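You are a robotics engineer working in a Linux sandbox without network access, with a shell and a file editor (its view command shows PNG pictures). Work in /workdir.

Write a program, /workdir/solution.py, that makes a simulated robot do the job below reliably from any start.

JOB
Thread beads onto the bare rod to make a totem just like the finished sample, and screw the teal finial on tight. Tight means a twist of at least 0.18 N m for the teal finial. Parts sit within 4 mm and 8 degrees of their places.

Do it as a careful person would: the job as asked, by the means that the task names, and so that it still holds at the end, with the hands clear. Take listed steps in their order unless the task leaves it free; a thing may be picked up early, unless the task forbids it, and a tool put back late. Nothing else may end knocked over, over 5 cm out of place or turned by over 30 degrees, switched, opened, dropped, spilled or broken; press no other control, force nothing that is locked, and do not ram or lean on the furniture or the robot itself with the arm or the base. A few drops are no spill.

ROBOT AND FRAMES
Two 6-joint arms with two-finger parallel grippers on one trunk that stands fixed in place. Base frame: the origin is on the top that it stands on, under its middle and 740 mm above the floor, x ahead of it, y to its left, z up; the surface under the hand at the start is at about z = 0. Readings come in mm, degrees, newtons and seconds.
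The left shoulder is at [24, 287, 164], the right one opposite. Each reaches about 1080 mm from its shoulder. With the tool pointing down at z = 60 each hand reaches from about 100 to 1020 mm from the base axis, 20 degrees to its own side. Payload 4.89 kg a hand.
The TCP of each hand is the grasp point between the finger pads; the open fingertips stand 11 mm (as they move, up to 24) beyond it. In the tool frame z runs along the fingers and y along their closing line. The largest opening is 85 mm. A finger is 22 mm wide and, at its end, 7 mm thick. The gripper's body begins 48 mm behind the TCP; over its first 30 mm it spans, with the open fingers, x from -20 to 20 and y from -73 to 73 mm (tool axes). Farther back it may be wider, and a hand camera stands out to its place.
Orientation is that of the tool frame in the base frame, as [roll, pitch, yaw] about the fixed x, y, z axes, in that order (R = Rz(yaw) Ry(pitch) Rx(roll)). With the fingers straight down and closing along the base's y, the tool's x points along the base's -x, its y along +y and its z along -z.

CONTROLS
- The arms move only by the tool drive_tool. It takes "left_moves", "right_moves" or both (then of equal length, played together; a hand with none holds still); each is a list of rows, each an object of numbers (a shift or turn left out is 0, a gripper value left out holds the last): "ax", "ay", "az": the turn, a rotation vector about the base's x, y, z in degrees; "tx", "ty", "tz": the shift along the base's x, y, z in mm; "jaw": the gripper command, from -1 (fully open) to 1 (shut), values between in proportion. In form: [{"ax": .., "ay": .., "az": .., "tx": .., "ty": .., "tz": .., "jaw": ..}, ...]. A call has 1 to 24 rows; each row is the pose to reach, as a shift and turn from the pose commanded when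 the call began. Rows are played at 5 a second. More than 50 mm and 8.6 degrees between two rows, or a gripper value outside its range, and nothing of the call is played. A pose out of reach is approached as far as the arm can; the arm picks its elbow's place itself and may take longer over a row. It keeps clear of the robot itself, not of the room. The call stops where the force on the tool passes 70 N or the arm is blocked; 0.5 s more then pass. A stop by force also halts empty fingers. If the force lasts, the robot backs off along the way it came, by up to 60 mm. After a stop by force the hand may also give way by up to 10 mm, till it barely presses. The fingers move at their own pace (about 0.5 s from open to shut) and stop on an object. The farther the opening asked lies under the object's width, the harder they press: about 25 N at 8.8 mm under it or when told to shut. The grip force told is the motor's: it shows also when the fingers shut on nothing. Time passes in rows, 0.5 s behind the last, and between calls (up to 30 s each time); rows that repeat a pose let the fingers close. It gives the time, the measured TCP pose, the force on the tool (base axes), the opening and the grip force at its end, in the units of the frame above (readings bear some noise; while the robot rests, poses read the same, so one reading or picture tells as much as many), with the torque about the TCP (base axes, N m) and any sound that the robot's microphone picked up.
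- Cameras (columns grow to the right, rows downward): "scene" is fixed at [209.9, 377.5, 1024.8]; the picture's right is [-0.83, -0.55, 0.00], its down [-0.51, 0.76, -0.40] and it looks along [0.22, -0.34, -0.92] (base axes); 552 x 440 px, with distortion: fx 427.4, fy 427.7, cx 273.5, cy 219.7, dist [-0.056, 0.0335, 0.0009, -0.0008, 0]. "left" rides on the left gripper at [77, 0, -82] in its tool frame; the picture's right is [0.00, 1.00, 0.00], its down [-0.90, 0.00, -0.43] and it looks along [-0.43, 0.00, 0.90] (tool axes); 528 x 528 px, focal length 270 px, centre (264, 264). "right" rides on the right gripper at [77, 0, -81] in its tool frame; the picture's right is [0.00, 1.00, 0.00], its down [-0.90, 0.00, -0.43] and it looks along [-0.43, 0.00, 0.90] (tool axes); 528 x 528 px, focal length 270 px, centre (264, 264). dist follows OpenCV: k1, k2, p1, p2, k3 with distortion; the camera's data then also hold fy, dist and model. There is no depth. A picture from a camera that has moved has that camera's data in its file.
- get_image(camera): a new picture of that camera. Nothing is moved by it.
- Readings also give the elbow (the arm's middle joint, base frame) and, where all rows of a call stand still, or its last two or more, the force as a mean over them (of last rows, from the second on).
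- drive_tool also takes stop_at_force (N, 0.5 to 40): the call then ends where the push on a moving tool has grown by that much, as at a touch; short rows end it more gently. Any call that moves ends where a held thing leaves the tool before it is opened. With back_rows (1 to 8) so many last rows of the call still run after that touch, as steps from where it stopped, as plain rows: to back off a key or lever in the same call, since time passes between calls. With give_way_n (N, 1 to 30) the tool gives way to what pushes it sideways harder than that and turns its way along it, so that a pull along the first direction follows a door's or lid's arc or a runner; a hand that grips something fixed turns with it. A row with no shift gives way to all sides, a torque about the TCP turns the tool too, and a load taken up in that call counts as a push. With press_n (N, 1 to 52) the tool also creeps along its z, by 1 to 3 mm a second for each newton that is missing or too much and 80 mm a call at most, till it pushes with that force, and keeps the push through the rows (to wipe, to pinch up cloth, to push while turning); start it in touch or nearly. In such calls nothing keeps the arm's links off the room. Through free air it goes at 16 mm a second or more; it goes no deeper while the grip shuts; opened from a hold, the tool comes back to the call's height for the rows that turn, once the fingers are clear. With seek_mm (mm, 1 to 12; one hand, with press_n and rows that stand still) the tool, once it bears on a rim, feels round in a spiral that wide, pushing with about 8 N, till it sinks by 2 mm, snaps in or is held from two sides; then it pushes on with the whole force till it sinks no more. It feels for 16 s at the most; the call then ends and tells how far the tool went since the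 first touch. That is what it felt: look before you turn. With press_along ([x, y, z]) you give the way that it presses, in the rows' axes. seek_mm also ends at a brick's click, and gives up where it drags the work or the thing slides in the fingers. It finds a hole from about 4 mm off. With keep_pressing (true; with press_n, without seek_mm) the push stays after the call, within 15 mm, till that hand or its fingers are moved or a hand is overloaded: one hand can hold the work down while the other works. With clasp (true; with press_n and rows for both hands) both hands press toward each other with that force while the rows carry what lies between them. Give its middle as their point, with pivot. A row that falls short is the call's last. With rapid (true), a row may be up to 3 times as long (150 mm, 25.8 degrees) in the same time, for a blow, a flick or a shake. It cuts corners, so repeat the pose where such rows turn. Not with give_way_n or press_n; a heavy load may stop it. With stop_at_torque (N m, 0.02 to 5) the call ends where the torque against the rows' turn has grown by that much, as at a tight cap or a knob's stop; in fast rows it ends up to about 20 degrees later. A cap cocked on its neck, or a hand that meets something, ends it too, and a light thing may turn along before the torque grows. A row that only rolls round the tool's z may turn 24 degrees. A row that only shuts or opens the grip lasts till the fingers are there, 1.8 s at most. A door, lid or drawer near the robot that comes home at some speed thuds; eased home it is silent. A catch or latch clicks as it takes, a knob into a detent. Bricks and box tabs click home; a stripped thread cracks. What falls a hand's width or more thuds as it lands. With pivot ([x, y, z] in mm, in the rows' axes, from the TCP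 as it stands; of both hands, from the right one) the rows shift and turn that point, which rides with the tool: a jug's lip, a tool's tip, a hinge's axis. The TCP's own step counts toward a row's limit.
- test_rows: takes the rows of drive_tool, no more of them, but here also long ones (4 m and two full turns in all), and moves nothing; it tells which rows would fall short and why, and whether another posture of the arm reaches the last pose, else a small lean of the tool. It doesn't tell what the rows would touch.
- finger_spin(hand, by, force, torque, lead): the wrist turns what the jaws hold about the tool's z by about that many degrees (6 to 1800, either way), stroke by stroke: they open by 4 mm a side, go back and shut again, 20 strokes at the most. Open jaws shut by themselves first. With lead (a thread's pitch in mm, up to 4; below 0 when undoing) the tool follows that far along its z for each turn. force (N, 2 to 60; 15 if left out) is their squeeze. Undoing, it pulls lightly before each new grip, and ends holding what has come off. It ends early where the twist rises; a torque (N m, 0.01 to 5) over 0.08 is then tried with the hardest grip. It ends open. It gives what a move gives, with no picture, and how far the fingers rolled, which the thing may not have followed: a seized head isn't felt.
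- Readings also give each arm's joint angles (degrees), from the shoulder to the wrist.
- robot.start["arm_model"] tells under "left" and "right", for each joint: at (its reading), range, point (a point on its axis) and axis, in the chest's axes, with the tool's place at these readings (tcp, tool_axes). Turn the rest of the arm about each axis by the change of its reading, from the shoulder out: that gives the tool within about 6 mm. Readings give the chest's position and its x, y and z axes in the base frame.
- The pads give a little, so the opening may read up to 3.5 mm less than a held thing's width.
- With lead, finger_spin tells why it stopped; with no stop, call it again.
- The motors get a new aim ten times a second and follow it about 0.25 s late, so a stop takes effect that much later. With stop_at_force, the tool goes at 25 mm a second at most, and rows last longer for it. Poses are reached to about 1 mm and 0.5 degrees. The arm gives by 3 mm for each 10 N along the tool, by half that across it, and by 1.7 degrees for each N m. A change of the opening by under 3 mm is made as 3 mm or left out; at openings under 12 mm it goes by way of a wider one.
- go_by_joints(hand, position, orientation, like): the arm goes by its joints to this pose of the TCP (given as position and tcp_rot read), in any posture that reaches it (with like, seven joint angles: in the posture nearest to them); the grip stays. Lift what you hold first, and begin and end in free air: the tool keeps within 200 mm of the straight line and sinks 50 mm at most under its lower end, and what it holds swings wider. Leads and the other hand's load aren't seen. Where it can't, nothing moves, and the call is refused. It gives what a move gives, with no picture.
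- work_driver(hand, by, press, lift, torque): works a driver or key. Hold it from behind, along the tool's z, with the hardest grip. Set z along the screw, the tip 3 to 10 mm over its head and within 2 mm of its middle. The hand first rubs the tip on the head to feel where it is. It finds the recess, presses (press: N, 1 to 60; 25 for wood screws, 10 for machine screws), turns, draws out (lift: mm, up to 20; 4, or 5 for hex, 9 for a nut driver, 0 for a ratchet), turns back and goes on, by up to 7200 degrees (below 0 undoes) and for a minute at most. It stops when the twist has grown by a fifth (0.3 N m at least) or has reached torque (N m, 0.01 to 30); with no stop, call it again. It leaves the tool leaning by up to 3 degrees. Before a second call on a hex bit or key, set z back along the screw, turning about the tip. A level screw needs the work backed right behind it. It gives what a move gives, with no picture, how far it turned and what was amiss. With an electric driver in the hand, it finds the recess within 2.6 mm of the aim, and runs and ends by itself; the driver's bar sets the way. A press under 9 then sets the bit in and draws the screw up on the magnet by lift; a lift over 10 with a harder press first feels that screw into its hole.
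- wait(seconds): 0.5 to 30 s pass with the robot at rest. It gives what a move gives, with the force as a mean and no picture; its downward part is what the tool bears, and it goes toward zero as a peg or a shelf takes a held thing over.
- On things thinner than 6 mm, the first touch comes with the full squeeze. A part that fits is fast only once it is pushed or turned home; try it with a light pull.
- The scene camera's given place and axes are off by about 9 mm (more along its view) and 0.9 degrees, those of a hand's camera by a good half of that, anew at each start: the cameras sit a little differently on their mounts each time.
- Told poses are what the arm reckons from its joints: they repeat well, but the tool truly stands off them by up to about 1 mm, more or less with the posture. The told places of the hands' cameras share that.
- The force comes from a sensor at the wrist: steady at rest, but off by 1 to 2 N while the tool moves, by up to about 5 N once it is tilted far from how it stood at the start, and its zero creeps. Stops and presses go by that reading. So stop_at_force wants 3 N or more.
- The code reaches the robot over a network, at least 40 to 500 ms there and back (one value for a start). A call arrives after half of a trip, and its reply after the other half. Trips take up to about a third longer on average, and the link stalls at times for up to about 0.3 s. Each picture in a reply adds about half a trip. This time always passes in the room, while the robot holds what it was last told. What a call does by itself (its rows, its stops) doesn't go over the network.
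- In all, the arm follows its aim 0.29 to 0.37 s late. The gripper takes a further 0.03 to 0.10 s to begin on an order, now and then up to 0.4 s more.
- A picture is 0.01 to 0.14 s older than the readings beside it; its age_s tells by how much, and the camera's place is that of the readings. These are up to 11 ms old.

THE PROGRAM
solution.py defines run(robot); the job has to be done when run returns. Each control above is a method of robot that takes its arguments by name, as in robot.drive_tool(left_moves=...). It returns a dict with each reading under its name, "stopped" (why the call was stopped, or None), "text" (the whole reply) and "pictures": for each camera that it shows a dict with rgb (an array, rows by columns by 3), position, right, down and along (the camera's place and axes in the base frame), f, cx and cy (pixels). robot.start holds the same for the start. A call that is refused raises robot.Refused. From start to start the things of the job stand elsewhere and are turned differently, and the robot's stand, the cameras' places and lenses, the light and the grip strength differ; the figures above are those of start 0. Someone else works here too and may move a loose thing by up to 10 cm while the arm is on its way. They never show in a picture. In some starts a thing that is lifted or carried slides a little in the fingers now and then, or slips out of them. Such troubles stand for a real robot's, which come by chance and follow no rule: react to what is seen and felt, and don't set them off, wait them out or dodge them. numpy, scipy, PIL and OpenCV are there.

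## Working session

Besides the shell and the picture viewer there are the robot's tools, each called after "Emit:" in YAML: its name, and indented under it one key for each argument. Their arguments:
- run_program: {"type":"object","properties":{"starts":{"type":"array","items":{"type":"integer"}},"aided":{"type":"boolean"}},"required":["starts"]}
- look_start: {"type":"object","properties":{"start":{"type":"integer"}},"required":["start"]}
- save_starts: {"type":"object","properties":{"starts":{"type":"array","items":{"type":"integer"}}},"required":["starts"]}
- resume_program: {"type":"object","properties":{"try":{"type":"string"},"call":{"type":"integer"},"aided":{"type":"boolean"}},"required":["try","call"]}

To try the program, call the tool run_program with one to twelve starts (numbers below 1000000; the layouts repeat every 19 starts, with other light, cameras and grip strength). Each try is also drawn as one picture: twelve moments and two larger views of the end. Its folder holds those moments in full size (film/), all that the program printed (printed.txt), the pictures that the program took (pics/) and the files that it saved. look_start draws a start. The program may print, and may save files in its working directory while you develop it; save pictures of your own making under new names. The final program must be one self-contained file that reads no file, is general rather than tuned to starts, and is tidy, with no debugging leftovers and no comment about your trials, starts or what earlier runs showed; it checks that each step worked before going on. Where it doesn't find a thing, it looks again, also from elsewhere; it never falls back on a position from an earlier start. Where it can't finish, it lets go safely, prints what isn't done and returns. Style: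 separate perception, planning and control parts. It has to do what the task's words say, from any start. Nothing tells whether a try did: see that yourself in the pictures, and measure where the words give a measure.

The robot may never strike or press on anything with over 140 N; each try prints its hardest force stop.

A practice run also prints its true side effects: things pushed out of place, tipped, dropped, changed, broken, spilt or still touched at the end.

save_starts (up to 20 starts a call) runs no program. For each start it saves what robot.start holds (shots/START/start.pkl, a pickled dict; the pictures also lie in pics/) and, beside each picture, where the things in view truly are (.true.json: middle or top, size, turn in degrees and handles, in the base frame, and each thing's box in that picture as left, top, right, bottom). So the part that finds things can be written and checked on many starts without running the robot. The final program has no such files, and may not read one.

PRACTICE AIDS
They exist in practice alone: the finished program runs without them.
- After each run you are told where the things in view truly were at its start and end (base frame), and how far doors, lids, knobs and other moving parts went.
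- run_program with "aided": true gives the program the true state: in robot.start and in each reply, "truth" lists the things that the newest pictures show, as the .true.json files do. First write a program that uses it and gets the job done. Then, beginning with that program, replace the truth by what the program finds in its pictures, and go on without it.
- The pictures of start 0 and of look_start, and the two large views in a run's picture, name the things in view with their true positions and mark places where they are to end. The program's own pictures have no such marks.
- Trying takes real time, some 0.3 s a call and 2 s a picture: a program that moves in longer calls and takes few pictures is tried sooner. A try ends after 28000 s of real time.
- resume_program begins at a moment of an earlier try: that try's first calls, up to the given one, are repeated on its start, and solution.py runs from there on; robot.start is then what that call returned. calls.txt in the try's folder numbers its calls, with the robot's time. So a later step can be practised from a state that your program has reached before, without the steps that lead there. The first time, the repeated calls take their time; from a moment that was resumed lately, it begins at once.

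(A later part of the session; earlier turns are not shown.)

View /workdir/runs/043_start5026/film.png

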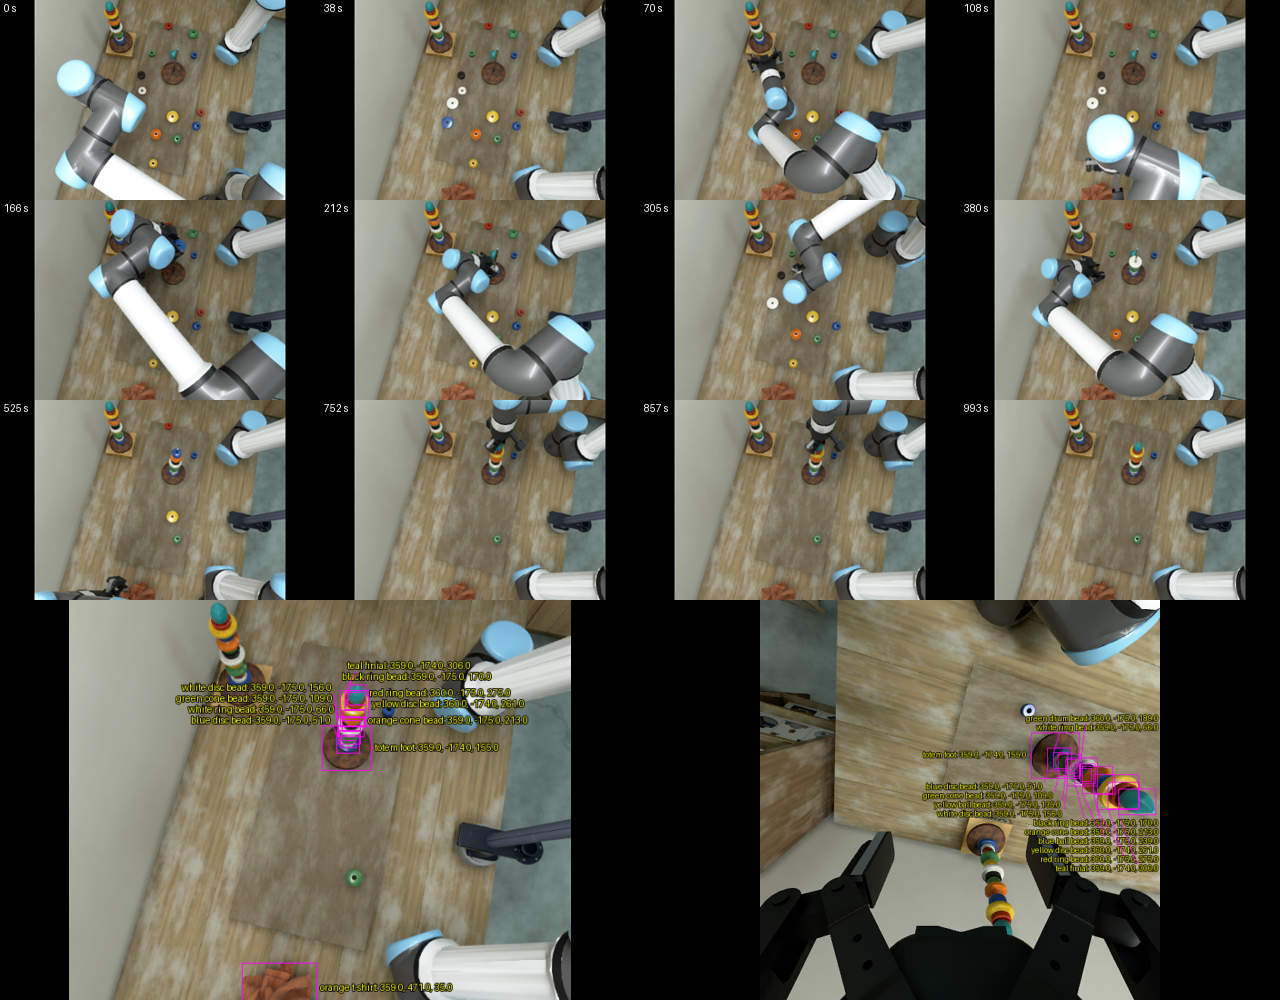

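```bash
cd /workdir && cmp solution.py runs/043_start5026/solution.py && cmp solution.py final.py && echo same; grep -n "^import\|^from" solution.py; grep -c "open(\|truth\|pickle" solution.py; for d in runs/033_start501[7-9] runs/033_start502* runs/042* runs/043*; do echo "$d: $(grep -v '^The sample' $d/printed.txt | tr '\n' ' ')"; done
```

```text
same
6:import heapq
7:import itertools
8:from collections import Counter
9:from contextlib import contextmanager, suppress
10:from dataclasses import dataclass, field, replace
12:import cv2
13:import numpy as np
14:from scipy.ndimage import binary_fill_holes, distance_transform_edt, maximum_filter1d, median_filter
15:from scipy.optimize import least_squares, linear_sum_assignment
16:from scipy.spatial.distance import cdist
17:from scipy.spatial.transform import Rotation
0
runs/033_start5017: The finial took a twist of 0.68 N m. The totem matches the sample. 
runs/033_start5018: The finial took a twist of 0.41 N m. The totem matches the sample. 
runs/033_start5019: The finial took a twist of 0.36 N m. The totem matches the sample. 
runs/033_start5020: Trouble: the blue ball is not where it was seen. The finial took a twist of 0.29 N m. The totem matches the sample. 
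runs/033_start5021: Trouble: the white ring has left the left hand. The finial took a twist of 0.38 N m. The totem matches the sample. 
runs/033_start5022: Trouble: the red drum has left the left hand. The finial took a twist of 0.26 N m. Trouble: the totem does not look like the sample. The totem matches the sample. 
runs/033_start5023: The finial took a twist of 0.32 N m. The totem matches the sample. 
runs/033_start5024: Trouble: the teal finial is not where it was seen. The finial took a twist of 0.47 N m. The totem matches the sample. 
runs/042_start5025: Trouble: the white disc has left the left hand. The finial took a twist of 0.78 N m. The totem matches the sample. 
runs/043_start5026: Trouble: the fingers shut to 0 mm at the blue disc. Trouble: the yellow disc has left the left hand. The finial took a twist of 0.39 N m. The totem matches the sample. 
```

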